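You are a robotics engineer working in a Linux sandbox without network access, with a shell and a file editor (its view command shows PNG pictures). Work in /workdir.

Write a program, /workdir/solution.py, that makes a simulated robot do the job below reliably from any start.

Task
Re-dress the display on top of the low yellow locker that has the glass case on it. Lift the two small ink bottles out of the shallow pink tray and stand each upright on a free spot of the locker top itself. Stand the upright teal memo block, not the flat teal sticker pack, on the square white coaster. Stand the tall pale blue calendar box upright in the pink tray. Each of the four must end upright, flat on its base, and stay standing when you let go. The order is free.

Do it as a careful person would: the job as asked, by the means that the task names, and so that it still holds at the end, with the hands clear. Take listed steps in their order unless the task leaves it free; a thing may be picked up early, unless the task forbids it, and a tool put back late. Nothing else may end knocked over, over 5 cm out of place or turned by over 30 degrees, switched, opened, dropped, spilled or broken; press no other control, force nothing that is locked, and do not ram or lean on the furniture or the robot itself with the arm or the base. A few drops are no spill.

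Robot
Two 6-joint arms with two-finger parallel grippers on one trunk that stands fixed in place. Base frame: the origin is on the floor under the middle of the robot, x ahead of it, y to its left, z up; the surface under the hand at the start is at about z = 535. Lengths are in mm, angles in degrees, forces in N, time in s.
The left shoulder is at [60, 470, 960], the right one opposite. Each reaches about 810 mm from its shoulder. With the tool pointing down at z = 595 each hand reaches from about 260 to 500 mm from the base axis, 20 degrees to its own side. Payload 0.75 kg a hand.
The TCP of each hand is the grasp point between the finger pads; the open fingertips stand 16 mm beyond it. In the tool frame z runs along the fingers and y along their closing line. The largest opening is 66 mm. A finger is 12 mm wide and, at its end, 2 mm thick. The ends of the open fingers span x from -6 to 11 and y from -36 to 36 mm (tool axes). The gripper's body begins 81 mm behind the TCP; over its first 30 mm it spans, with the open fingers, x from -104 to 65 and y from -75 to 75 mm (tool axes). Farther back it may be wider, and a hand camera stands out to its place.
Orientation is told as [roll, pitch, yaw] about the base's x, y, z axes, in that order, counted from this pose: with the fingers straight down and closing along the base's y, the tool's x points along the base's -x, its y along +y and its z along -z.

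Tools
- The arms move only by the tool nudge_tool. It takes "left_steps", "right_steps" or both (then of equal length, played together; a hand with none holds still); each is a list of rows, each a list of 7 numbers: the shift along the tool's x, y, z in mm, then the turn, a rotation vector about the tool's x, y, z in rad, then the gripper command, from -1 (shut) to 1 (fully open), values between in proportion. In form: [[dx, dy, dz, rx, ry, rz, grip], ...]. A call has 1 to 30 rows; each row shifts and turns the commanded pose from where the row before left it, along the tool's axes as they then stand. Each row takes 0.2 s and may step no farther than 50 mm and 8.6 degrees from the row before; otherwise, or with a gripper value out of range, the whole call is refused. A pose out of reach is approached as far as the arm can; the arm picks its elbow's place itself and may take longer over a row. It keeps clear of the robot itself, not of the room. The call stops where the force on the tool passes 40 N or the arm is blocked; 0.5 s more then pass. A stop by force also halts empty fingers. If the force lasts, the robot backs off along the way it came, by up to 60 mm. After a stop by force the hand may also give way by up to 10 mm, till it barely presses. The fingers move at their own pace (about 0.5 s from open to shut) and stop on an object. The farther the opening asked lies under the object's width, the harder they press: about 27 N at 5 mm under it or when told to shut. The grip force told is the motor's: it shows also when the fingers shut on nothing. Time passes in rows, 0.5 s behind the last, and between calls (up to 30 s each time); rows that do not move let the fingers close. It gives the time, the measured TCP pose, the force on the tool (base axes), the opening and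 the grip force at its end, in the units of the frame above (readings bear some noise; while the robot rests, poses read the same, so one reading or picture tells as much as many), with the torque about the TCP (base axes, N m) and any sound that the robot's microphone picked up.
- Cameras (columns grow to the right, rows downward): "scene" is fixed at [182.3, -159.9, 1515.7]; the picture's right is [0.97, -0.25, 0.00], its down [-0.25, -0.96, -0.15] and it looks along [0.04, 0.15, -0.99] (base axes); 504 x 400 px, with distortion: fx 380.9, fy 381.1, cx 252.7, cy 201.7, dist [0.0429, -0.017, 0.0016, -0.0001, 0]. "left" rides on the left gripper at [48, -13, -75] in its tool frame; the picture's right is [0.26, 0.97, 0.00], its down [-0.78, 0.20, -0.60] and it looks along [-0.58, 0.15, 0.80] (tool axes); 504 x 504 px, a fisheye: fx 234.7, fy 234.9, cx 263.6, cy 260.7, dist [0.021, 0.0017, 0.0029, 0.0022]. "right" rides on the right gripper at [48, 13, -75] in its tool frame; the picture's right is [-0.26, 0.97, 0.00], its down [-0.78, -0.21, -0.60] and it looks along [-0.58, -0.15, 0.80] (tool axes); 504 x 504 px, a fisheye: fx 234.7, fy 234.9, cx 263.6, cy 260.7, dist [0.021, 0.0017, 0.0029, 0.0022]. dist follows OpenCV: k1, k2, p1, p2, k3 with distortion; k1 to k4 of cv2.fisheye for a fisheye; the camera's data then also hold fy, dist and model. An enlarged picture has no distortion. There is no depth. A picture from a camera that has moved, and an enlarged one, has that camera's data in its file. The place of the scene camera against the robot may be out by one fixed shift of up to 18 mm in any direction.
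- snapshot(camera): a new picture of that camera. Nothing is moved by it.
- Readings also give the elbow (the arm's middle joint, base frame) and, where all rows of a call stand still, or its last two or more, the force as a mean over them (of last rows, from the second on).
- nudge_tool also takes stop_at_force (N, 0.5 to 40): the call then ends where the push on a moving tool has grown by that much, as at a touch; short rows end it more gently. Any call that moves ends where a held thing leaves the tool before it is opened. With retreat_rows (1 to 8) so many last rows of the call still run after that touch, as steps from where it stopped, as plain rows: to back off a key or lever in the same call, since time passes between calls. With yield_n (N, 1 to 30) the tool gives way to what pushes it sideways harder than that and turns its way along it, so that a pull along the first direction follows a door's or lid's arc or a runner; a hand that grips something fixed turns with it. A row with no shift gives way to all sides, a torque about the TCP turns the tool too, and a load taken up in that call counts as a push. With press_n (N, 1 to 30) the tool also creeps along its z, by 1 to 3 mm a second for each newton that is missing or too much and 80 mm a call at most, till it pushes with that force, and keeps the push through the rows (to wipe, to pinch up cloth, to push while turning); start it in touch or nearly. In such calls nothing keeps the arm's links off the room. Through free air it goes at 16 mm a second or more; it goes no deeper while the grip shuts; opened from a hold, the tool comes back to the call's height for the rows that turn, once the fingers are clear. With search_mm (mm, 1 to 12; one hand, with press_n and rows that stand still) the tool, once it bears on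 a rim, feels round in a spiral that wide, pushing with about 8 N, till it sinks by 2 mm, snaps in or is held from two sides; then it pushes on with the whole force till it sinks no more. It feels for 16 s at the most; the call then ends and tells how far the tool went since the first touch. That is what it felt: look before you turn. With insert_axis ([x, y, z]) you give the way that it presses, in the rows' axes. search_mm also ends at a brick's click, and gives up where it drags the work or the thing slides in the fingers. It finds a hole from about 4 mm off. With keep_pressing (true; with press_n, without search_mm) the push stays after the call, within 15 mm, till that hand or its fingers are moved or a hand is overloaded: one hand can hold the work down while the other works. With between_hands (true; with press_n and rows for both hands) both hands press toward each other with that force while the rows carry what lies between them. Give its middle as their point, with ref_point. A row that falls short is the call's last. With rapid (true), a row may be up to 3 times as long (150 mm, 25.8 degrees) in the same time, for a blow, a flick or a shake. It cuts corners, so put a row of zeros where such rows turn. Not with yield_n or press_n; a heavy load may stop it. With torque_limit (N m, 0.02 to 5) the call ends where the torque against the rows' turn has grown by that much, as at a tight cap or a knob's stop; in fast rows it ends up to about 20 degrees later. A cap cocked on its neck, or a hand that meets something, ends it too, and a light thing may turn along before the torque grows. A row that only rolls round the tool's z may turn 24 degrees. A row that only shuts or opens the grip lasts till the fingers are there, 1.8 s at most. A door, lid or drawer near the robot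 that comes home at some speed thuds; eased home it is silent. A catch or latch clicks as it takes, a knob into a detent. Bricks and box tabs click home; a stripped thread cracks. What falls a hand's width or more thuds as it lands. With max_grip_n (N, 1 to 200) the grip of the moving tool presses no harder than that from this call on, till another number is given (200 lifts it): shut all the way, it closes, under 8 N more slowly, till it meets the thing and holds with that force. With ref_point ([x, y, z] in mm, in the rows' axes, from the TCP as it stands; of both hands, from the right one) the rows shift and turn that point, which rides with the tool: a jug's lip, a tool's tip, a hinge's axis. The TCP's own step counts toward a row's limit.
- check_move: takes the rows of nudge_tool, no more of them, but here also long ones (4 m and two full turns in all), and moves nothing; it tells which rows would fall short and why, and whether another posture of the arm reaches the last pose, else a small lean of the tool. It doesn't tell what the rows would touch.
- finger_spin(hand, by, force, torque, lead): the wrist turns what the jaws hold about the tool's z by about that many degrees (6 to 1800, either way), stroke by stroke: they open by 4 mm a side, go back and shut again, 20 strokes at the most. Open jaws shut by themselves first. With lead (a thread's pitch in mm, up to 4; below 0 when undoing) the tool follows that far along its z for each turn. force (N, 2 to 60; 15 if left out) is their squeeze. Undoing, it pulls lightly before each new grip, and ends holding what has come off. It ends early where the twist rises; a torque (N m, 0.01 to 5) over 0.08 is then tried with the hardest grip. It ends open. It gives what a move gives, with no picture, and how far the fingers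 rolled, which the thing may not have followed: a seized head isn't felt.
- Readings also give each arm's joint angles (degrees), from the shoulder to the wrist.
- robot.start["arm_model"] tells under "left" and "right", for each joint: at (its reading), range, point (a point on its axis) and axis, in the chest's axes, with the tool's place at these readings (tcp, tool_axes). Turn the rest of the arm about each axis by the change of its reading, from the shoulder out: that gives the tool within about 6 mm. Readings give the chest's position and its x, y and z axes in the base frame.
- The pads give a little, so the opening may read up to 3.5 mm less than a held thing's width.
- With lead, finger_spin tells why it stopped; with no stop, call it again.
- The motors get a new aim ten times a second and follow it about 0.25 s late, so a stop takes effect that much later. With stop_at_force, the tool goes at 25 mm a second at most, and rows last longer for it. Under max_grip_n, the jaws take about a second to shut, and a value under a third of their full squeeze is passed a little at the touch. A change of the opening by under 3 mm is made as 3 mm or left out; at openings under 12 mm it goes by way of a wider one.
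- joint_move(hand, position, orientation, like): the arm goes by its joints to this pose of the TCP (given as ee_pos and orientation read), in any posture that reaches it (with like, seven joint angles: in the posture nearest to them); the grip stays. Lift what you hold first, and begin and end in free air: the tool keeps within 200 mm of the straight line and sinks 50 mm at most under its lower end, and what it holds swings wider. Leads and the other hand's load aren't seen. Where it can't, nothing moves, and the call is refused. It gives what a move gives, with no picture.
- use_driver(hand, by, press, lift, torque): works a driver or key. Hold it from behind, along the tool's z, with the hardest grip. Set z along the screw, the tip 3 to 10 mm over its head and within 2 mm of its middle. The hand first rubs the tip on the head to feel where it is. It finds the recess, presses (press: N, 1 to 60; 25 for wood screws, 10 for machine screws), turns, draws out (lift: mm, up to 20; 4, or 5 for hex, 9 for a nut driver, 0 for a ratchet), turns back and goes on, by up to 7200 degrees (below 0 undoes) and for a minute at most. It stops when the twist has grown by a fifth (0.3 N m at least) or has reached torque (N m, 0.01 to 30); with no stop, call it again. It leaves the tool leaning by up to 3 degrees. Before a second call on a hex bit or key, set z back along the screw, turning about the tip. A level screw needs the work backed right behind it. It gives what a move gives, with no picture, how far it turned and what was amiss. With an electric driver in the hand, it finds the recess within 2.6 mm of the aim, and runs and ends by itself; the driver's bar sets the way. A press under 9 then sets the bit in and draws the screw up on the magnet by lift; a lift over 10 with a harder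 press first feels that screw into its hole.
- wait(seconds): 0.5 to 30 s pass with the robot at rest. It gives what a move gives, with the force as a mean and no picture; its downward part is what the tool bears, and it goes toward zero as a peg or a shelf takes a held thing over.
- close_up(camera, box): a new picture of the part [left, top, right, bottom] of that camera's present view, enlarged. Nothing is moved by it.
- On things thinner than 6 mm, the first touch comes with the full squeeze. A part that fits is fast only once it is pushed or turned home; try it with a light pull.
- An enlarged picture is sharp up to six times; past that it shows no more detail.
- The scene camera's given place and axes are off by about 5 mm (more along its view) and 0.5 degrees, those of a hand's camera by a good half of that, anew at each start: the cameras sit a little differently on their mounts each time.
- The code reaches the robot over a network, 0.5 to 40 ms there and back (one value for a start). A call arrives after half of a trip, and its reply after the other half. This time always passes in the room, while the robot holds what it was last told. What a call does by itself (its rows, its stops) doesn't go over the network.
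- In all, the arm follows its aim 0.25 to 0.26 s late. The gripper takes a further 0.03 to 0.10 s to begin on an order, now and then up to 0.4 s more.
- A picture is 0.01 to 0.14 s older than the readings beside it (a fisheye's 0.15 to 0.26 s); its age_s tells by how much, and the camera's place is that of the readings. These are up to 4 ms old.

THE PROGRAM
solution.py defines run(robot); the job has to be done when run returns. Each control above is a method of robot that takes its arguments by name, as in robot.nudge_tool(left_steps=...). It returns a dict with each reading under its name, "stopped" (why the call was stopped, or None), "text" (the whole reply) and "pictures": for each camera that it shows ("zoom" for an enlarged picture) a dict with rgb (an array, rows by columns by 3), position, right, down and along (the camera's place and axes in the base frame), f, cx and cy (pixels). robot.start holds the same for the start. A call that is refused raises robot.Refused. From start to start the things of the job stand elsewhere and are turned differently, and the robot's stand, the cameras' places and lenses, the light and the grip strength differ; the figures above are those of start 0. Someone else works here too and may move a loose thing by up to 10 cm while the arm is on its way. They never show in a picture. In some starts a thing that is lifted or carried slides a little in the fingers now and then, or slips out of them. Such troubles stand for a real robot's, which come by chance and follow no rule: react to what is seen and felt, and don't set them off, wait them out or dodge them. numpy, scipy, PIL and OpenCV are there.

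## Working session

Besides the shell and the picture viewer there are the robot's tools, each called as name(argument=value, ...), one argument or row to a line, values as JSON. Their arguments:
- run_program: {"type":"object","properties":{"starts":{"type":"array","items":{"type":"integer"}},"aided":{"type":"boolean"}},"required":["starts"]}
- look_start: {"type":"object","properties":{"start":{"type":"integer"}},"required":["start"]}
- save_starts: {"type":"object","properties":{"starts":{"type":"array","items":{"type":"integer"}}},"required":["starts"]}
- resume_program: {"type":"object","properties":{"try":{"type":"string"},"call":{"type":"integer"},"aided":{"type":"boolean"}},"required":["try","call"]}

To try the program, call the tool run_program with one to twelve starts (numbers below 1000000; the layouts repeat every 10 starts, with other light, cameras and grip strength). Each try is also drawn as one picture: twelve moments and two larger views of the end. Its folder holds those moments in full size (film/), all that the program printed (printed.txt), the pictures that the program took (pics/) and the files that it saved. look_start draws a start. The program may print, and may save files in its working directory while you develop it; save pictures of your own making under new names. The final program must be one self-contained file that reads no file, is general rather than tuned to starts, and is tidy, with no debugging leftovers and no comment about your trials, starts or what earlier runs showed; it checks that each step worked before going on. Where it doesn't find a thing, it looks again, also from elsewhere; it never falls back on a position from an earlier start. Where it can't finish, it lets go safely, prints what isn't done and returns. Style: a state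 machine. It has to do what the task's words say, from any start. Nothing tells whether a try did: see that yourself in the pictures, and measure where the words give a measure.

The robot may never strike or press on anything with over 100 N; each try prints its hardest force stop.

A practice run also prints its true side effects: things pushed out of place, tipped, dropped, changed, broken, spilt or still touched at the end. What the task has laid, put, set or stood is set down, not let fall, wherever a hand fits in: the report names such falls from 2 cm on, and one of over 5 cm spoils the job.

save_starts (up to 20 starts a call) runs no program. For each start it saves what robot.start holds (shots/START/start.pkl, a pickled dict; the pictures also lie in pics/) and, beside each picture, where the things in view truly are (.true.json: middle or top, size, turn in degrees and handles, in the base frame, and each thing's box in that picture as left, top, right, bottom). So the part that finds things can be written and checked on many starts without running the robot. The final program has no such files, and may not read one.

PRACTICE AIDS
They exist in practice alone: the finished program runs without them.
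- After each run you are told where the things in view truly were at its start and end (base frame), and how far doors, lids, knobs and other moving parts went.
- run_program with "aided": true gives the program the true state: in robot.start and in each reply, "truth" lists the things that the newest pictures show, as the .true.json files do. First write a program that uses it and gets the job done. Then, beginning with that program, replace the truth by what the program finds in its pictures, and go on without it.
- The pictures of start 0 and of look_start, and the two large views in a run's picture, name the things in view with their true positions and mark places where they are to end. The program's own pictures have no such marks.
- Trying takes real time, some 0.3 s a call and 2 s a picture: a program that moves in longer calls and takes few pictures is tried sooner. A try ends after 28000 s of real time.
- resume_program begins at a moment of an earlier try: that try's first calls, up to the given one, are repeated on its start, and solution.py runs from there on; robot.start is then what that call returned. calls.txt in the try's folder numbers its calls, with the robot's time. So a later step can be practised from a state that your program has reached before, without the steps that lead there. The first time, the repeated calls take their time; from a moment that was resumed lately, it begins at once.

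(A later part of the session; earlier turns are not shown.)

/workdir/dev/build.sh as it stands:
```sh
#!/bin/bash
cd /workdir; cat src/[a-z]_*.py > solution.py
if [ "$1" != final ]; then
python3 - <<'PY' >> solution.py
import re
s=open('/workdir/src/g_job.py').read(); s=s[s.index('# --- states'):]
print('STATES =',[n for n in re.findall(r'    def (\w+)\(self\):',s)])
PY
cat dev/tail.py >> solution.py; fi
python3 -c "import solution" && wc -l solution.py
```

```bash
cd /workdir && OMP_NUM_THREADS=1 python3 dev/t_rel.py '031*' 2>&1 | head -40; OMP_NUM_THREADS=1 python3 dev/bumps.py '031*' 2>&1 | head -30;  OMP_NUM_THREADS=1 python3 dev/t_rel.py '029*' 2>&1 | head -40; grep -A6 "== release" runs/031_start1080/log.txt | cut -c1-200 | head -40
```

```text
bottle 12 side [1.  2.3 2.7 2.8] dz [-3.7 -3.2 -2.2 -0.1  0.1] F [12.2 14.4 16. ] [2.3 7.8 9.9 9.9]
[[1081.    79.    33.1   -2.8   -3.7  571.6   19.1    8. ]
 [1083.    45.    41.2   -2.4   -2.1  569.2   12.4    7.7]
 [1083.    95.    33.3   -2.2   -2.8  571.7   14.1    7.4]
 [1082.    44.    41.2   -1.5   -3.2  562.5   14.     6.3]]
box 13 side [0.4 1.3 2.1 2.6] dz [-4.2 -3.8 -0.6  0.   0.1] F [ 7.1 11.3 17.4] [ 0.1  4.7  8.8 10.6]
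[[1081.   149.    29.3   -2.6   -4.2  610.7   16.2    8.8]
 [1080.   117.    44.4    1.3   -4.2  611.9   19.6   10.6]
 [1083.   132.    44.6    1.2   -0.3  617.2   10.8    4.4]
 [1082.   141.    44.4   -1.2   -2.3  624.    10.7    6.4]]
1_start1080 Fmax 26 
1_start1081 Fmax 23 
1_start1082 Fmax 23 
1_start1083 Fmax 23 
1_start1084 Fmax 26 
1_start1085 Fmax 26 
bottle 29 side [1.  2.5 7.1 7.6] dz [-5.  -3.8 -2.2 -0.8  0.5] F [10.8 14.2 19.7] [ 5.8  8.9 10.9 21.6]
[[1080.    39.    41.    -7.6   -0.2  551.3   20.8   -6.9]
 [1080.    56.    41.2   -7.     0.5  551.1   14.7   21.6]
 [1063.   167.    42.    -2.9   -3.8  567.9    7.9    3.9]
 [1057.    78.    41.2    2.4   -1.2  567.    10.7    5.9]]
box 25 side [0.6 1.4 2.6 2.7] dz [-4.7 -2.2 -0.4  0.1  0.2] F [ 9.3 11.3 16.8] [-1.4  7.2  9.2 10.5]
[[1026.   149.    29.2   -2.7   -4.7  603.9   20.2    9.1]
 [1040.   111.    44.4   -2.5   -2.2  619.6   15.5    5.8]
 [1026.   111.    44.5   -1.6   -0.8  621.9   11.7    8.1]
 [1080.   184.    29.3   -1.1   -0.4  609.7   14.2    8.6]]
== release
  put black-capped bottle [ 424.5 -330.8  535. ] yaw 75 up 1.00 
#41  move r 4 [ 421.3 -327.4  568.1] err [-0.5  0.6 -1.8 -0.1 -0.1 -0.1] F [ 10.8   3.  -17.3] w 50.2
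#43  move r 13 [ 418.3 -326.4  666.9] err [-0.1  0.  -0.1 -0.2  0.1 -0.4] F [ 10.1   3.  -12.3] w 66.0
#44 look r 1.5s [-13.2  13.1   8.3   1.2  -1.3  -6.1] loc 77/10 tra 100/35 cal 100/48 bla 90/50
== choose
pick white-capped bottle 0.6s cost 14.5 right at [ 342.9 -112.2  539. ] tool z [-0.04, 0.2, -0.98] q [45.1 11.5 74.9 24.9 24.2 94.3]
--
== release
  put white-capped bottle [ 455.5 -250.9  535. ] yaw -17 up 1.00 
#77  move r 4 [ 457.9 -250.2  566.8] err [-0.1 -0.5 -2.5 -0.5  0.1  0. ] F [ 12.1   5.4 -15.6] w 50.4
#79  move r 13 [ 450.4 -270.5  663.1] err [ 1.6 -0.5  1.4 -0.2 -0.2 -0.2] F [ 12.2   6.2 -13.8] w 66.0
#80 look r 1.4s [-7.7  7.4  9.9  1.2 -0.6 -6.5] loc 56/18 tra 89/100 cal 72/36 whi 100/83 bla 70/71
== choose
pick calendar box 0.3s cost 6.6 right at [ 283.  -345.6  535.1] tool z [-0.31, -0.02, -0.95] q [ 22.2  25.8 106.3   9.8  28.7   2.2]
--
== release
  put calendar box [ 351.7 -148.5  539. ] yaw 105 up 1.00 
#118  move r 13 [ 340.2 -118.2  709.4] err [-1.2 -1.6 -3.3  0.2  0.1 -0.2] F [ 1.   1.1 -9.7] w 66.0
#119 look r 0.2s [-20.9  13.    7.3   2.4  -1.5  -5.2] loc 56/25 tra 100/36 coa 100/89 mem 62/72 cal 100/100 whi 100/54 bla 92/33 tea 65/100 pin 50/100 tal 100/22
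== choose
pick memo block 0.3s cost 3.2 left at [455.2 184.5 535. ] tool z [-0.04, -0.1, -0.99] q [-32.9  12.9  60.1  -8.8  42.  -94.4]
  route 0.0s cost 0 [ 339. -120.  850.] [ 300. -450.  850.]
--
== release
  put memo block [254.8  74.6 539. ] yaw 20 up 1.00 
#160  move l 13 [265.3  79.5 711.6] err [-0.4  0.8 -3.5 -0.   0.4  0.2] F [  8.1 -14.4  -9.5] w 66.0
#161 look l 0.2s [-13.5  12.2   3.5  -0.    0.3   1.9] loc 67/20 tra 100/35 coa 95/66 mem 100/100 tea 100/100 pin 81/61
== choose
== finish
  route 0.0s cost 0 [265.  80. 850.] [300. 450. 850.]
```

```bash
cd /workdir && cp -r src dev/src_031 && dev/build.sh final && grep -n -i "truth\|open(\|pickle\|debug\|start [0-9]" solution.py | head; awk 'length>120' solution.py | wc -l; python3 -m pyflakes solution.py 2>&1 | head; md5sum solution.py; tail -4 solution.py
```

```text
1816 solution.py
0
python3.13: No module named pyflakes
c3190f23738d3b77efa34187925ee6ee  solution.py


def run(robot):
    Job(robot).run()
```

run_program(
  starts=[200,201,202,203,204,205,206,207,208,209],
)

```text
start 200: the program ran to its end; ended at 265 s after 147 calls; force stops 0; side effects: none; picture: runs/032_start200/film.png
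truly, at the start (base frame, mm): ink bottle middle [375.0, -190.0, 567.0], turned -166.0 degrees; near locker top top [370.0, -190.0, 535.0], turned -90.0 degrees; ink bottle middle [357.0, -122.0, 567.0], turned -166.0 degrees; memo block middle [470.0, 173.0, 585.0], turned 67.0 degrees; coaster middle [270.0, 66.0, 537.0], turned -160.0 degrees; boxed desk calendar middle [297.0, -354.0, 590.0], turned 4.0 degrees; nib drying tray middle [366.0, -156.0, 542.0], turned -76.0 degrees; wooden bookmark middle [470.0, 35.0, 640.0], turned -90.0 degrees; wooden bookmark middle [473.0, 35.0, 640.0], turned -90.0 degrees; wooden bookmark middle [476.0, 35.0, 640.0], turned -90.0 degrees; candy pouch middle [605.0, -262.0, 750.0], turned -91.0 degrees; display glass middle [460.0, 35.0, 600.0], turned 0.0 degrees; candy pouch middle [604.0, -134.0, 750.0], turned -89.0 degrees; wooden bookmark middle [519.0, -74.0, 633.0], turned -90.0 degrees; wooden bookmark middle [521.0, -74.0, 632.0], turned -90.0 degrees; wooden bookmark middle [524.0, -74.0, 633.0], turned -90.0 degrees
truly, at the end (base frame, mm): ink bottle middle [445.0, -299.0, 563.0], turned -165.0 degrees; near locker top top [370.0, -190.0, 535.0], turned -90.0 degrees; ink bottle middle [270.0, -55.0, 563.0], turned -165.0 degrees; memo block middle [269.0, 66.0, 589.0], turned 21.0 degrees; coaster middle [270.0, 66.0, 537.0], turned -160.0 degrees; boxed desk calendar middle [368.0, -155.0, 594.0], turned 104.0 degrees; nib drying tray middle [366.0, -156.0, 542.0], turned -76.0 degrees; guest book middle [340.0, 450.0, 559.0], turned -86.0 degrees; guest book middle [340.0, 450.0, 543.0], turned -90.0 degrees; enamel pin box middle [360.0, -490.0, 554.0], turned -91.0 degrees; enamel pin box middle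 [440.0, -490.0, 574.0], turned -88.0 degrees; glass display case lid middle [409.0, -630.0, 633.0], turned to -0.0 degrees (shut 0.0, open 100.0); enamel pin box middle [390.0, -580.0, 571.0], turned -85.0 degrees; prompt card deck middle [530.0, 425.0, 589.0], turned -90.0 degrees; prompt card deck middle [530.0, 515.0, 589.0], turned -90.0 degrees; card display tray middle [530.0, 470.0, 600.0], turned -90.0 degrees
truly, parts that move: glass display case lid turns from 0 (shut) to 100 (open) degrees: -0 at the start, -0 to -0 on the way, -0 at the end; near locker second door turns from 0 (shut) to 105 (open) degrees: 0 at the start, 0 to 0 on the way, 0 at the end; near locker third door turns from 0 (shut) to 105 (open) degrees: 0 at the start, 0 to 0 on the way, 0 at the end

start 201: the program ran to its end; ended at 289 s after 173 calls; force stops 0; side effects: none; picture: runs/032_start201/film.png
truly, at the start (base frame, mm): ink bottle middle [381.0, -101.0, 567.0], turned -131.0 degrees; near locker top top [420.0, -140.0, 535.0], turned -90.0 degrees; ink bottle middle [329.0, -55.0, 567.0], turned -131.0 degrees; memo block middle [538.0, 235.0, 585.0], turned 161.0 degrees; coaster middle [315.0, 111.0, 537.0], turned 70.0 degrees; boxed desk calendar middle [477.0, -250.0, 590.0], turned 158.0 degrees; nib drying tray middle [355.0, -78.0, 542.0], turned -41.0 degrees; wooden bookmark middle [520.0, 85.0, 640.0], turned -90.0 degrees; wooden bookmark middle [523.0, 85.0, 640.0], turned -90.0 degrees; wooden bookmark middle [526.0, 85.0, 640.0], turned -90.0 degrees; display glass middle [510.0, 85.0, 600.0], turned 0.0 degrees; candy pouch middle [655.0, -212.0, 750.0], turned -91.0 degrees; wooden bookmark middle [569.0, -24.0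, 633.0], turned -90.0 degrees; sticker pack middle [433.0, 216.0, 539.0], turned -90.0 degrees; wooden bookmark middle [571.0, -24.0, 632.0], turned -90.0 degrees; wooden bookmark middle [574.0, -24.0, 633.0], turned -90.0 degrees
truly, at the end (base frame, mm): ink bottle middle [332.0, -237.0, 563.0], turned 47.0 degrees; near locker top top [420.0, -140.0, 535.0], turned -90.0 degrees; ink bottle middle [328.0, -322.0, 563.0], turned 80.0 degrees; memo block middle [318.0, 109.0, 589.0], turned 71.0 degrees; coaster middle [316.0, 110.0, 537.0], turned 70.0 degrees; boxed desk calendar middle [355.0, -77.0, 594.0], turned 139.0 degrees; nib drying tray middle [355.0, -78.0, 542.0], turned -41.0 degrees; guest book middle [390.0, 500.0, 559.0], turned -86.0 degrees; glass display case lid middle [459.0, -580.0, 633.0], turned to -0.0 degrees (shut 0.0, open 100.0); guest book middle [390.0, 500.0, 543.0], turned -90.0 degrees; enamel pin box middle [410.0, -440.0, 554.0], turned -91.0 degrees; enamel pin box middle [440.0, -530.0, 571.0], turned -85.0 degrees; enamel pin box middle [490.0, -440.0, 574.0], turned -88.0 degrees; sticker pack middle [461.0, 333.0, 539.0], turned -75.0 degrees; glass display case middle [460.0, -580.0, 582.0], turned -90.0 degrees; prompt card deck middle [580.0, 475.0, 589.0], turned -90.0 degrees
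truly, parts that move: glass display case lid turns from 0 (shut) to 100 (open) degrees: -0 at the start, -0 to -0 on the way, -0 at the end; near locker second door turns from 0 (shut) to 105 (open) degrees: 0 at the start, 0 to 0 on the way, 0 at the end; near locker third door turns from 0 (shut) to 105 (open) degrees: 0 at the start, 0 to 0 on the way, 0 at the end

start 202: the program ran to its end; ended at 266 s after 162 calls; force stops 0; side effects: none; picture: runs/032_start202/film.png
truly, at the start (base frame, mm): ink bottle middle [312.0, -107.0, 567.0], turned 162.0 degrees; near locker top top [420.0, -140.0, 535.0], turned -90.0 degrees; ink bottle middle [334.0, -41.0, 567.0], turned 162.0 degrees; memo block middle [564.0, 337.0, 585.0], turned 5.0 degrees; coaster middle [351.0, 83.0, 537.0], turned -100.0 degrees; boxed desk calendar middle [365.0, -242.0, 590.0], turned 119.0 degrees; nib drying tray middle [323.0, -74.0, 542.0], turned -108.0 degrees; wooden bookmark middle [520.0, 85.0, 640.0], turned -90.0 degrees; wooden bookmark middle [523.0, 85.0, 640.0], turned -90.0 degrees; wooden bookmark middle [526.0, 85.0, 640.0], turned -90.0 degrees; candy pouch middle [655.0, -212.0, 750.0], turned -91.0 degrees; potted plant middle [648.0, -238.0, 1022.0], turned 61.0 degrees; display glass middle [510.0, 85.0, 600.0], turned 0.0 degrees; candy pouch middle [654.0, -84.0, 750.0], turned -89.0 degrees; wooden bookmark middle [569.0, -24.0, 633.0], turned -90.0 degrees; wooden bookmark middle [571.0, -24.0, 632.0], turned -90.0 degrees
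truly, at the end (base frame, mm): ink bottle middle [479.0, -259.0, 563.0], turned 72.0 degrees; near locker top top [420.0, -140.0, 535.0], turned -90.0 degrees; ink bottle middle [433.0, -146.0, 563.0], turned 103.0 degrees; memo block middle [351.0, 82.0, 589.0], turned -10.0 degrees; coaster middle [352.0, 82.0, 537.0], turned -100.0 degrees; boxed desk calendar middle [323.0, -73.0, 594.0], turned 73.0 degrees; nib drying tray middle [323.0, -74.0, 542.0], turned -108.0 degrees; guest book middle [390.0, 500.0, 559.0], turned -86.0 degrees; glass display case lid middle [459.0, -580.0, 633.0], turned to -0.0 degrees (shut 0.0, open 100.0); guest book middle [390.0, 500.0, 543.0], turned -90.0 degrees; enamel pin box middle [410.0, -440.0, 554.0], turned -91.0 degrees; enamel pin box middle [440.0, -530.0, 571.0], turned -85.0 degrees; enamel pin box middle [490.0, -440.0, 574.0], turned -88.0 degrees; sticker pack middle [461.0, 333.0, 539.0], turned -75.0 degrees; glass display case middle [460.0, -580.0, 582.0], turned -90.0 degrees; prompt card deck middle [580.0, 475.0, 589.0], turned -90.0 degrees
truly, parts that move: glass display case lid turns from 0 (shut) to 100 (open) degrees: -0 at the start, -0 to -0 on the way, -0 at the end; near locker second door turns from 0 (shut) to 105 (open) degrees: 0 at the start, 0 to 0 on the way, 0 at the end; near locker third door turns from 0 (shut) to 105 (open) degrees: 0 at the start, 0 to 0 on the way, 0 at the end

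start 203: the program ran to its end; ended at 263 s after 164 calls; force stops 0; side effects: none; picture: runs/032_start203/film.png
truly, at the start (base frame, mm): ink bottle middle [293.0, -82.0, 567.0], turned 95.0 degrees; near locker top top [420.0, -140.0, 535.0], turned -90.0 degrees; ink bottle middle [363.0, -76.0, 567.0], turned 95.0 degrees; memo block middle [556.0, 268.0, 585.0], turned -60.0 degrees; coaster middle [398.0, 67.0, 537.0], turned -93.0 degrees; boxed desk calendar middle [421.0, -223.0, 590.0], turned -171.0 degrees; nib drying tray middle [328.0, -79.0, 542.0], turned -175.0 degrees; wooden bookmark middle [520.0, 85.0, 640.0], turned -90.0 degrees; wooden bookmark middle [523.0, 85.0, 640.0], turned -90.0 degrees; wooden bookmark middle [526.0, 85.0, 640.0], turned -90.0 degrees; display glass middle [510.0, 85.0, 600.0], turned 0.0 degrees; candy pouch middle [655.0, -212.0, 750.0], turned -91.0 degrees; sticker pack middle [433.0, 216.0, 539.0], turned -90.0 degrees; wooden bookmark middle [569.0, -24.0, 633.0], turned -90.0 degrees; wooden bookmark middle [571.0, -24.0, 632.0], turned -90.0 degrees; wooden bookmark middle [574.0, -24.0, 633.0], turned -90.0 degrees
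truly, at the end (base frame, mm): ink bottle middle [333.0, -330.0, 563.0], turned 6.0 degrees; near locker top top [420.0, -140.0, 535.0], turned -90.0 degrees; ink bottle middle [318.0, -189.0, 563.0], turned 65.0 degrees; memo block middle [399.0, 66.0, 589.0], turned -92.0 degrees; coaster middle [398.0, 67.0, 537.0], turned -93.0 degrees; boxed desk calendar middle [327.0, -78.0, 594.0], turned -176.0 degrees; nib drying tray middle [328.0, -79.0, 542.0], turned -175.0 degrees; guest book middle [390.0, 500.0, 559.0], turned -86.0 degrees; glass display case lid middle [459.0, -580.0, 633.0], turned to -0.0 degrees (shut 0.0, open 100.0); guest book middle [390.0, 500.0, 543.0], turned -90.0 degrees; enamel pin box middle [410.0, -440.0, 554.0], turned -91.0 degrees; enamel pin box middle [440.0, -530.0, 571.0], turned -85.0 degrees; enamel pin box middle [490.0, -440.0, 574.0], turned -88.0 degrees; sticker pack middle [461.0, 333.0, 539.0], turned -75.0 degrees; glass display case middle [460.0, -580.0, 582.0], turned -90.0 degrees; prompt card deck middle [580.0, 475.0, 589.0], turned -90.0 degrees
truly, parts that move: glass display case lid turns from 0 (shut) to 100 (open) degrees: -0 at the start, -0 to -0 on the way, -0 at the end; near locker second door turns from 0 (shut) to 105 (open) degrees: 0 at the start, 0 to 0 on the way, 0 at the end; near locker third door turns from 0 (shut) to 105 (open) degrees: 0 at the start, 0 to 0 on the way, 0 at the end

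start 204: the program ran to its end; ended at 295 s after 164 calls; force stops 0; side effects: none; picture: runs/032_start204/film.png
truly, at the start (base frame, mm): ink bottle middle [374.0, -128.0, 567.0], turned 149.0 degrees; near locker top top [420.0, -140.0, 535.0], turned -90.0 degrees; ink bottle middle [410.0, -68.0, 567.0], turned 149.0 degrees; memo block middle [548.0, 188.0, 585.0], turned -57.0 degrees; coaster middle [391.0, 111.0, 537.0], turned -64.0 degrees; boxed desk calendar middle [534.0, -263.0, 590.0], turned 141.0 degrees; nib drying tray middle [392.0, -98.0, 542.0], turned -121.0 degrees; wooden bookmark middle [520.0, 85.0, 640.0], turned -90.0 degrees; candy pouch middle [655.0, -212.0, 750.0], turned -91.0 degrees; wooden bookmark middle [523.0, 85.0, 640.0], turned -90.0 degrees; wooden bookmark middle [526.0, 85.0, 640.0], turned -90.0 degrees; candy pouch middle [654.0, -84.0, 750.0], turned -89.0 degrees; display glass middle [510.0, 85.0, 600.0], turned 0.0 degrees; wooden bookmark middle [569.0, -24.0, 633.0], turned -90.0 degrees; wooden bookmark middle [571.0, -24.0, 632.0], turned -90.0 degrees; wooden bookmark middle [574.0, -24.0, 633.0], turned -90.0 degrees
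truly, at the end (base frame, mm): ink bottle middle [345.0, -250.0, 563.0], turned -92.0 degrees; near locker top top [420.0, -140.0, 535.0], turned -90.0 degrees; ink bottle middle [408.0, -299.0, 563.0], turned 30.0 degrees; memo block middle [393.0, 109.0, 589.0], turned -109.0 degrees; coaster middle [391.0, 110.0, 537.0], turned -64.0 degrees; boxed desk calendar middle [391.0, -98.0, 594.0], turned 59.0 degrees; nib drying tray middle [392.0, -98.0, 542.0], turned -121.0 degrees; glass display case lid middle [459.0, -580.0, 633.0], turned to -0.0 degrees (shut 0.0, open 100.0); guest book middle [390.0, 500.0, 559.0], turned -86.0 degrees; enamel pin box middle [410.0, -440.0, 554.0], turned -91.0 degrees; enamel pin box middle [440.0, -530.0, 571.0], turned -85.0 degrees; guest book middle [390.0, 500.0, 543.0], turned -90.0 degrees; enamel pin box middle [490.0, -440.0, 574.0], turned -88.0 degrees; glass display case middle [460.0, -580.0, 582.0], turned -90.0 degrees; sticker pack middle [461.0, 333.0, 539.0], turned -75.0 degrees; prompt card deck middle [580.0, 475.0, 589.0], turned -90.0 degrees
truly, parts that move: glass display case lid turns from 0 (shut) to 100 (open) degrees: -0 at the start, -0 to -0 on the way, -0 at the end; near locker second door turns from 0 (shut) to 105 (open) degrees: 0 at the start, 0 to 0 on the way, 0 at the end; near locker third door turns from 0 (shut) to 105 (open) degrees: 0 at the start, 0 to 0 on the way, 0 at the end

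start 205: the program ran to its end; ended at 260 s after 152 calls; force stops 0; side effects: none; picture: runs/032_start205/film.png
truly, at the start (base frame, mm): ink bottle middle [309.0, -98.0, 567.0], turned 89.0 degrees; near locker top top [370.0, -140.0, 535.0], turned -90.0 degrees; ink bottle middle [379.0, -98.0, 567.0], turned 89.0 degrees; memo block middle [513.0, 221.0, 585.0], turned -40.0 degrees; coaster middle [282.0, 71.0, 537.0], turned -142.0 degrees; boxed desk calendar middle [360.0, -225.0, 590.0], turned 147.0 degrees; nib drying tray middle [344.0, -98.0, 542.0], turned 179.0 degrees; wooden bookmark middle [470.0, 85.0, 640.0], turned -90.0 degrees; wooden bookmark middle [473.0, 85.0, 640.0], turned -90.0 degrees; wooden bookmark middle [476.0, 85.0, 640.0], turned -90.0 degrees; candy pouch middle [605.0, -212.0, 750.0], turned -91.0 degrees; display glass middle [460.0, 85.0, 600.0], turned 0.0 degrees; candy pouch middle [604.0, -84.0, 750.0], turned -89.0 degrees; sticker pack middle [383.0, 216.0, 539.0], turned -90.0 degrees; potted plant middle [673.0, 242.0, 767.0], turned 85.0 degrees; wooden bookmark middle [519.0, -24.0, 633.0], turned -90.0 degrees
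truly, at the end (base frame, mm): ink bottle middle [470.0, -292.0, 563.0], turned 119.0 degrees; near locker top top [370.0, -140.0, 535.0], turned -90.0 degrees; ink bottle middle [467.0, -213.0, 563.0], turned 150.0 degrees; memo block middle [283.0, 69.0, 589.0], turned -51.0 degrees; coaster middle [282.0, 71.0, 537.0], turned -142.0 degrees; boxed desk calendar middle [345.0, -95.0, 594.0], turned 179.0 degrees; nib drying tray middle [344.0, -98.0, 542.0], turned 179.0 degrees; glass display case lid middle [409.0, -580.0, 633.0], turned to -0.0 degrees (shut 0.0, open 100.0); enamel pin box middle [360.0, -440.0, 554.0], turned -91.0 degrees; enamel pin box middle [440.0, -440.0, 574.0], turned -88.0 degrees; enamel pin box middle [390.0, -530.0, 571.0], turned -85.0 degrees; glass display case middle [410.0, -580.0, 582.0], turned -90.0 degrees; sticker pack middle [411.0, 333.0, 539.0], turned -75.0 degrees; enamel pin box middle [370.0, -630.0, 546.0], turned -96.0 degrees; card display tray middle [530.0, 520.0, 600.0], turned -90.0 degrees; candy pouch middle [605.0, -212.0, 750.0], turned -91.0 degrees
truly, parts that move: glass display case lid turns from 0 (shut) to 100 (open) degrees: -0 at the start, -0 to -0 on the way, -0 at the end; near locker second door turns from 0 (shut) to 105 (open) degrees: 0 at the start, 0 to 0 on the way, 0 at the end

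start 206: the program ran to its end; ended at 323 s after 189 calls; force stops 0; side effects: none; picture: runs/032_start206/film.png
truly, at the start (base frame, mm): ink bottle middle [297.0, -181.0, 567.0], turned 140.0 degrees; near locker top top [370.0, -190.0, 535.0], turned -90.0 degrees; ink bottle middle [341.0, -127.0, 567.0], turned 140.0 degrees; memo block middle [500.0, 175.0, 585.0], turned 142.0 degrees; coaster middle [262.0, 108.0, 537.0], turned -139.0 degrees; boxed desk calendar middle [383.0, -326.0, 590.0], turned -164.0 degrees; nib drying tray middle [319.0, -154.0, 542.0], turned -130.0 degrees; candy pouch middle [605.0, -262.0, 750.0], turned -91.0 degrees; wooden bookmark middle [470.0, 35.0, 640.0], turned -90.0 degrees; wooden bookmark middle [473.0, 35.0, 640.0], turned -90.0 degrees; wooden bookmark middle [476.0, 35.0, 640.0], turned -90.0 degrees; candy pouch middle [604.0, -134.0, 750.0], turned -89.0 degrees; wooden bookmark middle [519.0, -74.0, 633.0], turned -90.0 degrees; wooden bookmark middle [521.0, -74.0, 632.0], turned -90.0 degrees; wooden bookmark middle [524.0, -74.0, 633.0], turned -90.0 degrees; candy pouch middle [671.0, -267.0, 750.0], turned -91.0 degrees
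truly, at the end (base frame, mm): ink bottle middle [266.0, -43.0, 563.0], turned 8.0 degrees; near locker top top [370.0, -190.0, 535.0], turned -90.0 degrees; ink bottle middle [475.0, -185.0, 563.0], turned 50.0 degrees; memo block middle [262.0, 107.0, 589.0], turned -93.0 degrees; coaster middle [262.0, 108.0, 537.0], turned -139.0 degrees; boxed desk calendar middle [320.0, -155.0, 594.0], turned -130.0 degrees; nib drying tray middle [319.0, -154.0, 542.0], turned -130.0 degrees; guest book middle [340.0, 450.0, 559.0], turned -86.0 degrees; enamel pin box middle [360.0, -490.0, 554.0], turned -91.0 degrees; glass display case lid middle [409.0, -630.0, 633.0], turned to -0.0 degrees (shut 0.0, open 100.0); guest book middle [340.0, 450.0, 543.0], turned -90.0 degrees; enamel pin box middle [440.0, -490.0, 574.0], turned -88.0 degrees; enamel pin box middle [390.0, -580.0, 571.0], turned -85.0 degrees; prompt card deck middle [530.0, 425.0, 589.0], turned -90.0 degrees; prompt card deck middle [530.0, 515.0, 589.0], turned -90.0 degrees; glass display case middle [410.0, -630.0, 582.0], turned -90.0 degrees
truly, parts that move: glass display case lid turns from 0 (shut) to 100 (open) degrees: -0 at the start, -0 to -0 on the way, -0 at the end; near locker second door turns from 0 (shut) to 105 (open) degrees: 0 at the start, 0 to 0 on the way, 0 at the end
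carry: the black-capped bottle does not sit in the fingers as it did

start 207: the program ran to its end; ended at 308 s after 175 calls; force stops 0; side effects: none; picture: runs/032_start207/film.png
truly, at the start (base frame, mm): ink bottle middle [493.0, -204.0, 567.0], turned -107.0 degrees; near locker top top [370.0, -190.0, 535.0], turned -90.0 degrees; ink bottle middle [425.0, -184.0, 567.0], turned -107.0 degrees; memo block middle [505.0, 268.0, 585.0], turned -82.0 degrees; coaster middle [262.0, 7.0, 537.0], turned 61.0 degrees; boxed desk calendar middle [314.0, -291.0, 590.0], turned 110.0 degrees; nib drying tray middle [459.0, -194.0, 542.0], turned -17.0 degrees; candy pouch middle [605.0, -262.0, 750.0], turned -91.0 degrees; candy pouch middle [604.0, -134.0, 750.0], turned -89.0 degrees; candy pouch middle [671.0, -267.0, 750.0], turned -91.0 degrees; wooden bookmark middle [470.0, 35.0, 640.0], turned -90.0 degrees; wooden bookmark middle [473.0, 35.0, 640.0], turned -90.0 degrees; wooden bookmark middle [476.0, 35.0, 640.0], turned -90.0 degrees; wooden bookmark middle [519.0, -74.0, 633.0], turned -90.0 degrees; wooden bookmark middle [521.0, -74.0, 632.0], turned -90.0 degrees; wooden bookmark middle [524.0, -74.0, 633.0], turned -90.0 degrees
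truly, at the end (base frame, mm): ink bottle middle [299.0, -143.0, 563.0], turned 134.0 degrees; near locker top top [370.0, -190.0, 535.0], turned -90.0 degrees; ink bottle middle [477.0, -331.0, 563.0], turned -138.0 degrees; memo block middle [263.0, 6.0, 589.0], turned -164.0 degrees; coaster middle [262.0, 7.0, 537.0], turned 61.0 degrees; boxed desk calendar middle [460.0, -191.0, 594.0], turned 163.0 degrees; nib drying tray middle [459.0, -194.0, 542.0], turned -17.0 degrees; guest book middle [340.0, 450.0, 559.0], turned -86.0 degrees; guest book middle [340.0, 450.0, 543.0], turned -90.0 degrees; enamel pin box middle [360.0, -490.0, 554.0], turned -91.0 degrees; glass display case lid middle [409.0, -630.0, 633.0], turned to -0.0 degrees (shut 0.0, open 100.0); enamel pin box middle [440.0, -490.0, 574.0], turned -88.0 degrees; enamel pin box middle [390.0, -580.0, 571.0], turned -85.0 degrees; prompt card deck middle [530.0, 425.0, 589.0], turned -90.0 degrees; prompt card deck middle [530.0, 515.0, 589.0], turned -90.0 degrees; glass display case middle [410.0, -630.0, 582.0], turned -90.0 degrees
truly, parts that move: glass display case lid turns from 0 (shut) to 100 (open) degrees: -0 at the start, -0 to -0 on the way, -0 at the end; near locker second door turns from 0 (shut) to 105 (open) degrees: 0 at the start, 0 to 0 on the way, 0 at the end; near locker third door turns from 0 (shut) to 105 (open) degrees: 0 at the start, 0 to 0 on the way, 0 at the end

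start 208: the program ran to its end; ended at 311 s after 164 calls; force stops 0; side effects: none; picture: runs/032_start208/film.png
truly, at the start (base frame, mm): ink bottle middle [324.0, -121.0, 567.0], turned -15.0 degrees; near locker top top [370.0, -190.0, 535.0], turned -90.0 degrees; ink bottle middle [306.0, -189.0, 567.0], turned -15.0 degrees; memo block middle [525.0, 169.0, 585.0], turned -150.0 degrees; coaster middle [276.0, 33.0, 537.0], turned -150.0 degrees; boxed desk calendar middle [474.0, -329.0, 590.0], turned 38.0 degrees; nib drying tray middle [315.0, -155.0, 542.0], turned 75.0 degrees; candy pouch middle [605.0, -262.0, 750.0], turned -91.0 degrees; enamel pin box middle [440.0, -490.0, 574.0], turned -88.0 degrees; wooden bookmark middle [470.0, 35.0, 640.0], turned -90.0 degrees; wooden bookmark middle [473.0, 35.0, 640.0], turned -90.0 degrees; wooden bookmark middle [476.0, 35.0, 640.0], turned -90.0 degrees; enamel pin box middle [360.0, -490.0, 554.0], turned -91.0 degrees; glass display case lid middle [409.0, -630.0, 633.0], turned to -0.0 degrees (shut 0.0, open 100.0); candy pouch middle [671.0, -267.0, 750.0], turned -91.0 degrees; display glass middle [460.0, 35.0, 600.0], turned 0.0 degrees
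truly, at the end (base frame, mm): ink bottle middle [427.0, -233.0, 563.0], turned 106.0 degrees; near locker top top [370.0, -190.0, 535.0], turned -90.0 degrees; ink bottle middle [314.0, -330.0, 563.0], turned -15.0 degrees; memo block middle [273.0, 35.0, 589.0], turned 30.0 degrees; coaster middle [276.0, 33.0, 537.0], turned -150.0 degrees; boxed desk calendar middle [315.0, -154.0, 594.0], turned 75.0 degrees; nib drying tray middle [315.0, -155.0, 542.0], turned 75.0 degrees; guest book middle [340.0, 450.0, 559.0], turned -86.0 degrees; enamel pin box middle [360.0, -490.0, 554.0], turned -91.0 degrees; glass display case lid middle [409.0, -630.0, 633.0], turned to -0.0 degrees (shut 0.0, open 100.0); guest book middle [340.0, 450.0, 543.0], turned -90.0 degrees; enamel pin box middle [440.0, -490.0, 574.0], turned -88.0 degrees; enamel pin box middle [390.0, -580.0, 571.0], turned -85.0 degrees; prompt card deck middle [530.0, 425.0, 589.0], turned -90.0 degrees; prompt card deck middle [530.0, 515.0, 589.0], turned -90.0 degrees; glass display case middle [410.0, -630.0, 582.0], turned -90.0 degrees
truly, parts that move: glass display case lid turns from 0 (shut) to 100 (open) degrees: -0 at the start, -0 to -0 on the way, -0 at the end; near locker third door turns from 0 (shut) to 105 (open) degrees: 0 at the start, 0 to 0 on the way, 0 at the end; near locker second door turns from 0 (shut) to 105 (open) degrees: 0 at the start, 0 to 0 on the way, 0 at the end
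approach: there is no clear way for the right hand

start 209: the program ran to its end; ended at 291 s after 171 calls; force stops 0; side effects: none; picture: runs/032_start209/film.png
truly, at the start (base frame, mm): ink bottle middle [319.0, -79.0, 567.0], turned 110.0 degrees; near locker top top [420.0, -140.0, 535.0], turned -90.0 degrees; ink bottle middle [385.0, -55.0, 567.0], turned 110.0 degrees; memo block middle [552.0, 197.0, 585.0], turned 29.0 degrees; coaster middle [361.0, 82.0, 537.0], turned -10.0 degrees; boxed desk calendar middle [530.0, -156.0, 590.0], turned 84.0 degrees; nib drying tray middle [352.0, -67.0, 542.0], turned -160.0 degrees; wooden bookmark middle [520.0, 85.0, 640.0], turned -90.0 degrees; wooden bookmark middle [523.0, 85.0, 640.0], turned -90.0 degrees; wooden bookmark middle [526.0, 85.0, 640.0], turned -90.0 degrees; candy pouch middle [655.0, -212.0, 750.0], turned -91.0 degrees; display glass middle [510.0, 85.0, 600.0], turned 0.0 degrees; potted plant middle [723.0, 242.0, 767.0], turned 85.0 degrees; greeting card middle [743.0, 218.0, 978.0], turned -90.0 degrees; greeting card middle [746.0, 216.0, 978.0], turned -90.0 degrees; candy pouch middle [654.0, -84.0, 750.0], turned -89.0 degrees
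truly, at the end (base frame, mm): ink bottle middle [416.0, -282.0, 563.0], turned -8.0 degrees; near locker top top [420.0, -140.0, 535.0], turned -90.0 degrees; ink bottle middle [338.0, -213.0, 563.0], turned 20.0 degrees; memo block middle [360.0, 81.0, 589.0], turned 35.0 degrees; coaster middle [361.0, 81.0, 537.0], turned -10.0 degrees; boxed desk calendar middle [352.0, -64.0, 594.0], turned 20.0 degrees; nib drying tray middle [352.0, -67.0, 542.0], turned -160.0 degrees; guest book middle [390.0, 500.0, 559.0], turned -86.0 degrees; glass display case lid middle [459.0, -580.0, 633.0], turned to -0.0 degrees (shut 0.0, open 100.0); enamel pin box middle [410.0, -440.0, 554.0], turned -91.0 degrees; guest book middle [390.0, 500.0, 543.0], turned -90.0 degrees; enamel pin box middle [440.0, -530.0, 571.0], turned -85.0 degrees; enamel pin box middle [490.0, -440.0, 574.0], turned -88.0 degrees; glass display case middle [460.0, -580.0, 582.0], turned -90.0 degrees; sticker pack middle [461.0, 333.0, 539.0], turned -75.0 degrees; enamel pin box middle [420.0, -630.0, 546.0], turned -96.0 degrees
truly, parts that move: glass display case lid turns from 0 (shut) to 100 (open) degrees: -0 at the start, -0 to -0 on the way, -0 at the end; near locker second door turns from 0 (shut) to 105 (open) degrees: 0 at the start, 0 to 0 on the way, 0 at the end; near locker third door turns from 0 (shut) to 105 (open) degrees: 0 at the start, 0 to 0 on the way, 0 at the end
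```

View /workdir/runs/032_start206/film.png

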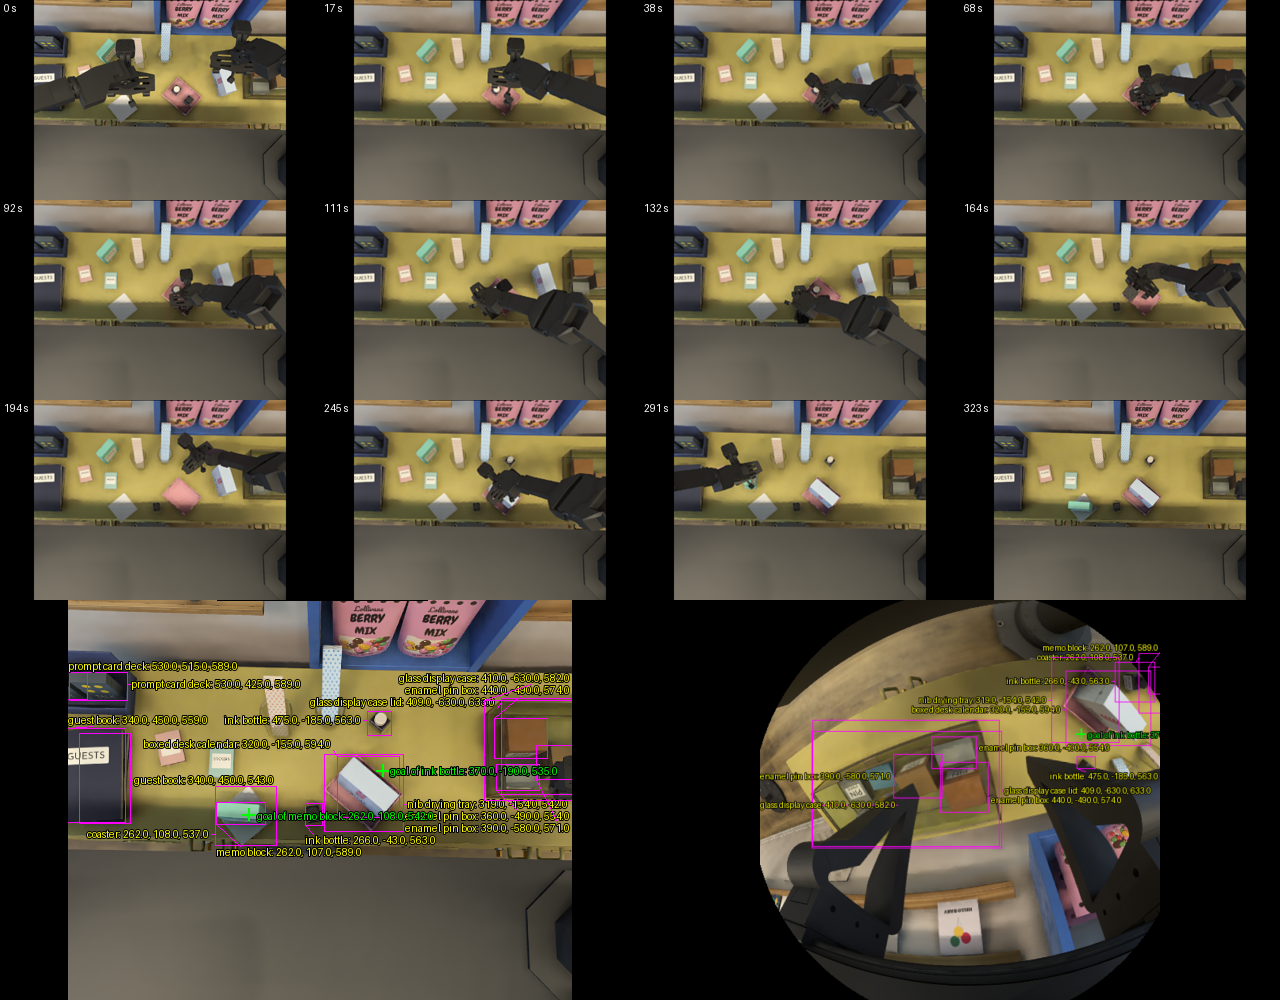

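View /workdir/runs/032_start208/film.png

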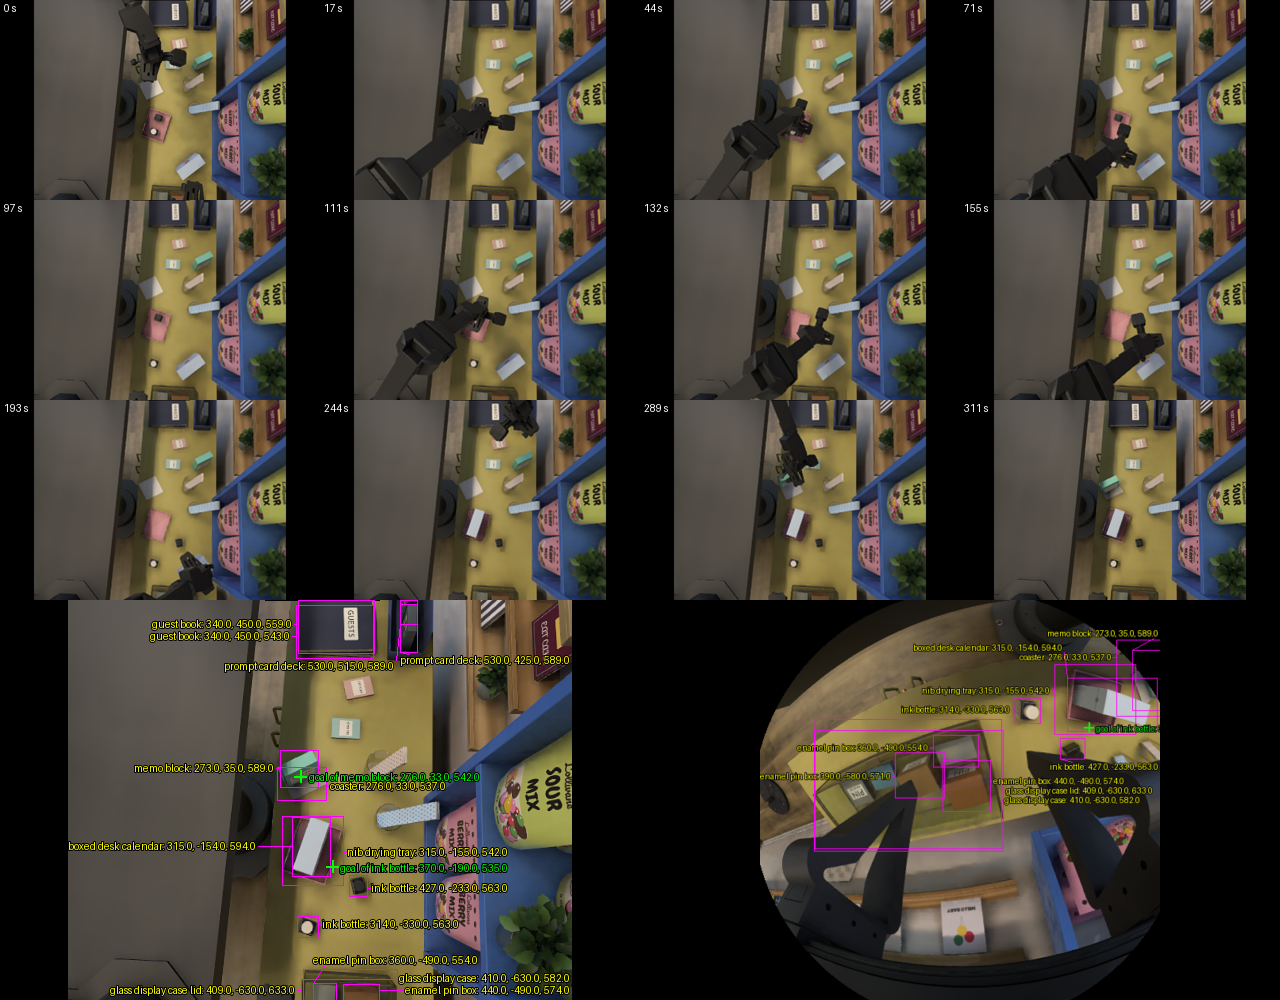

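```bash
cd /workdir && ls runs/032_start206 runs/032_start206/film; for s in 200 201 202 203 204 205 206 207 208 209; do echo "$s: $(cat runs/032_start$s/printed.txt | head -5)"; done; head -30 runs/032_start208/calls.txt | cut -c1-160
```

```text
runs/032_start206:
calls.txt
film
film.png
pics
printed.txt
solution.py

runs/032_start206/film:
00_0s.png
01_17s.png
02_38s.png
03_68s.png
04_92s.png
05_111s.png
06_132s.png
07_164s.png
08_194s.png
09_245s.png
10_291s.png
11_323s.png
200: 
201: 
202: 
203: 
204: 
205: 
206: carry: the black-capped bottle does not sit in the fingers as it did
207: 
208: approach: there is no clear way for the right hand
209: 
1 6.2 s nudge_tool
2 9.8 s nudge_tool
3 9.8 s snapshot
4 17.4 s nudge_tool
5 17.4 s snapshot
6 29.0 s nudge_tool
7 29.0 s snapshot
8 33.6 s nudge_tool
9 33.6 s snapshot
10 37.4 s nudge_tool
11 38.7 s nudge_tool
12 38.7 s snapshot
13 41.5 s nudge_tool
14 41.5 s snapshot
15 43.8 s nudge_tool
16 45.1 s nudge_tool
17 45.2 s snapshot
18 48.1 s nudge_tool
19 48.1 s snapshot
20 50.9 s nudge_tool
21 50.9 s snapshot
22 53.5 s nudge_tool
23 53.6 s snapshot
24 55.3 s nudge_tool
25 56.8 s nudge_tool
26 56.9 s snapshot
27 58.7 s nudge_tool
28 58.7 s snapshot
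29 60.7 s nudge_tool
30 62.5 s nudge_tool
```

```bash
cd /workdir && ls runs/032_start206/pics | grep png | head -40 | tr '\n' ' '; python3 - <<'E'
import glob
from PIL import Image, ImageDraw
fs=sorted(glob.glob('/workdir/runs/032_start206/pics/*right.png'))[4:24]
W=250
im=Image.new('RGB',(5*W,4*W))
for i,f in enumerate(fs):
    t=Image.open(f).resize((W,W)); ImageDraw.Draw(t).text((3,3),f.split('/')[-1],fill='yellow'); im.paste(t,((i%5)*W,(i//5)*W))
im.save('/workdir/view/m206.png')
E
```

```text
000_left.png 000_right.png 000_scene.png 004_scene.png 007_right.png 010_right.png 014_right.png 018_right.png 020_right.png 025_right.png 027_right.png 030_right.png 032_right.png 036_right.png 045_right.png 047_right.png 051_right.png 054_right.png 056_right.png 061_right.png 064_right.png 066_right.png 068_right.png 071_right.png 073_right.png 075_right.png 079_right.png 082_right.png 091_right.png 095_right.png 099_right.png 105_right.png 107_right.png 112_right.png 114_right.png 116_right.png 119_right.png 121_right.png 123_right.png 127_right.png 
```

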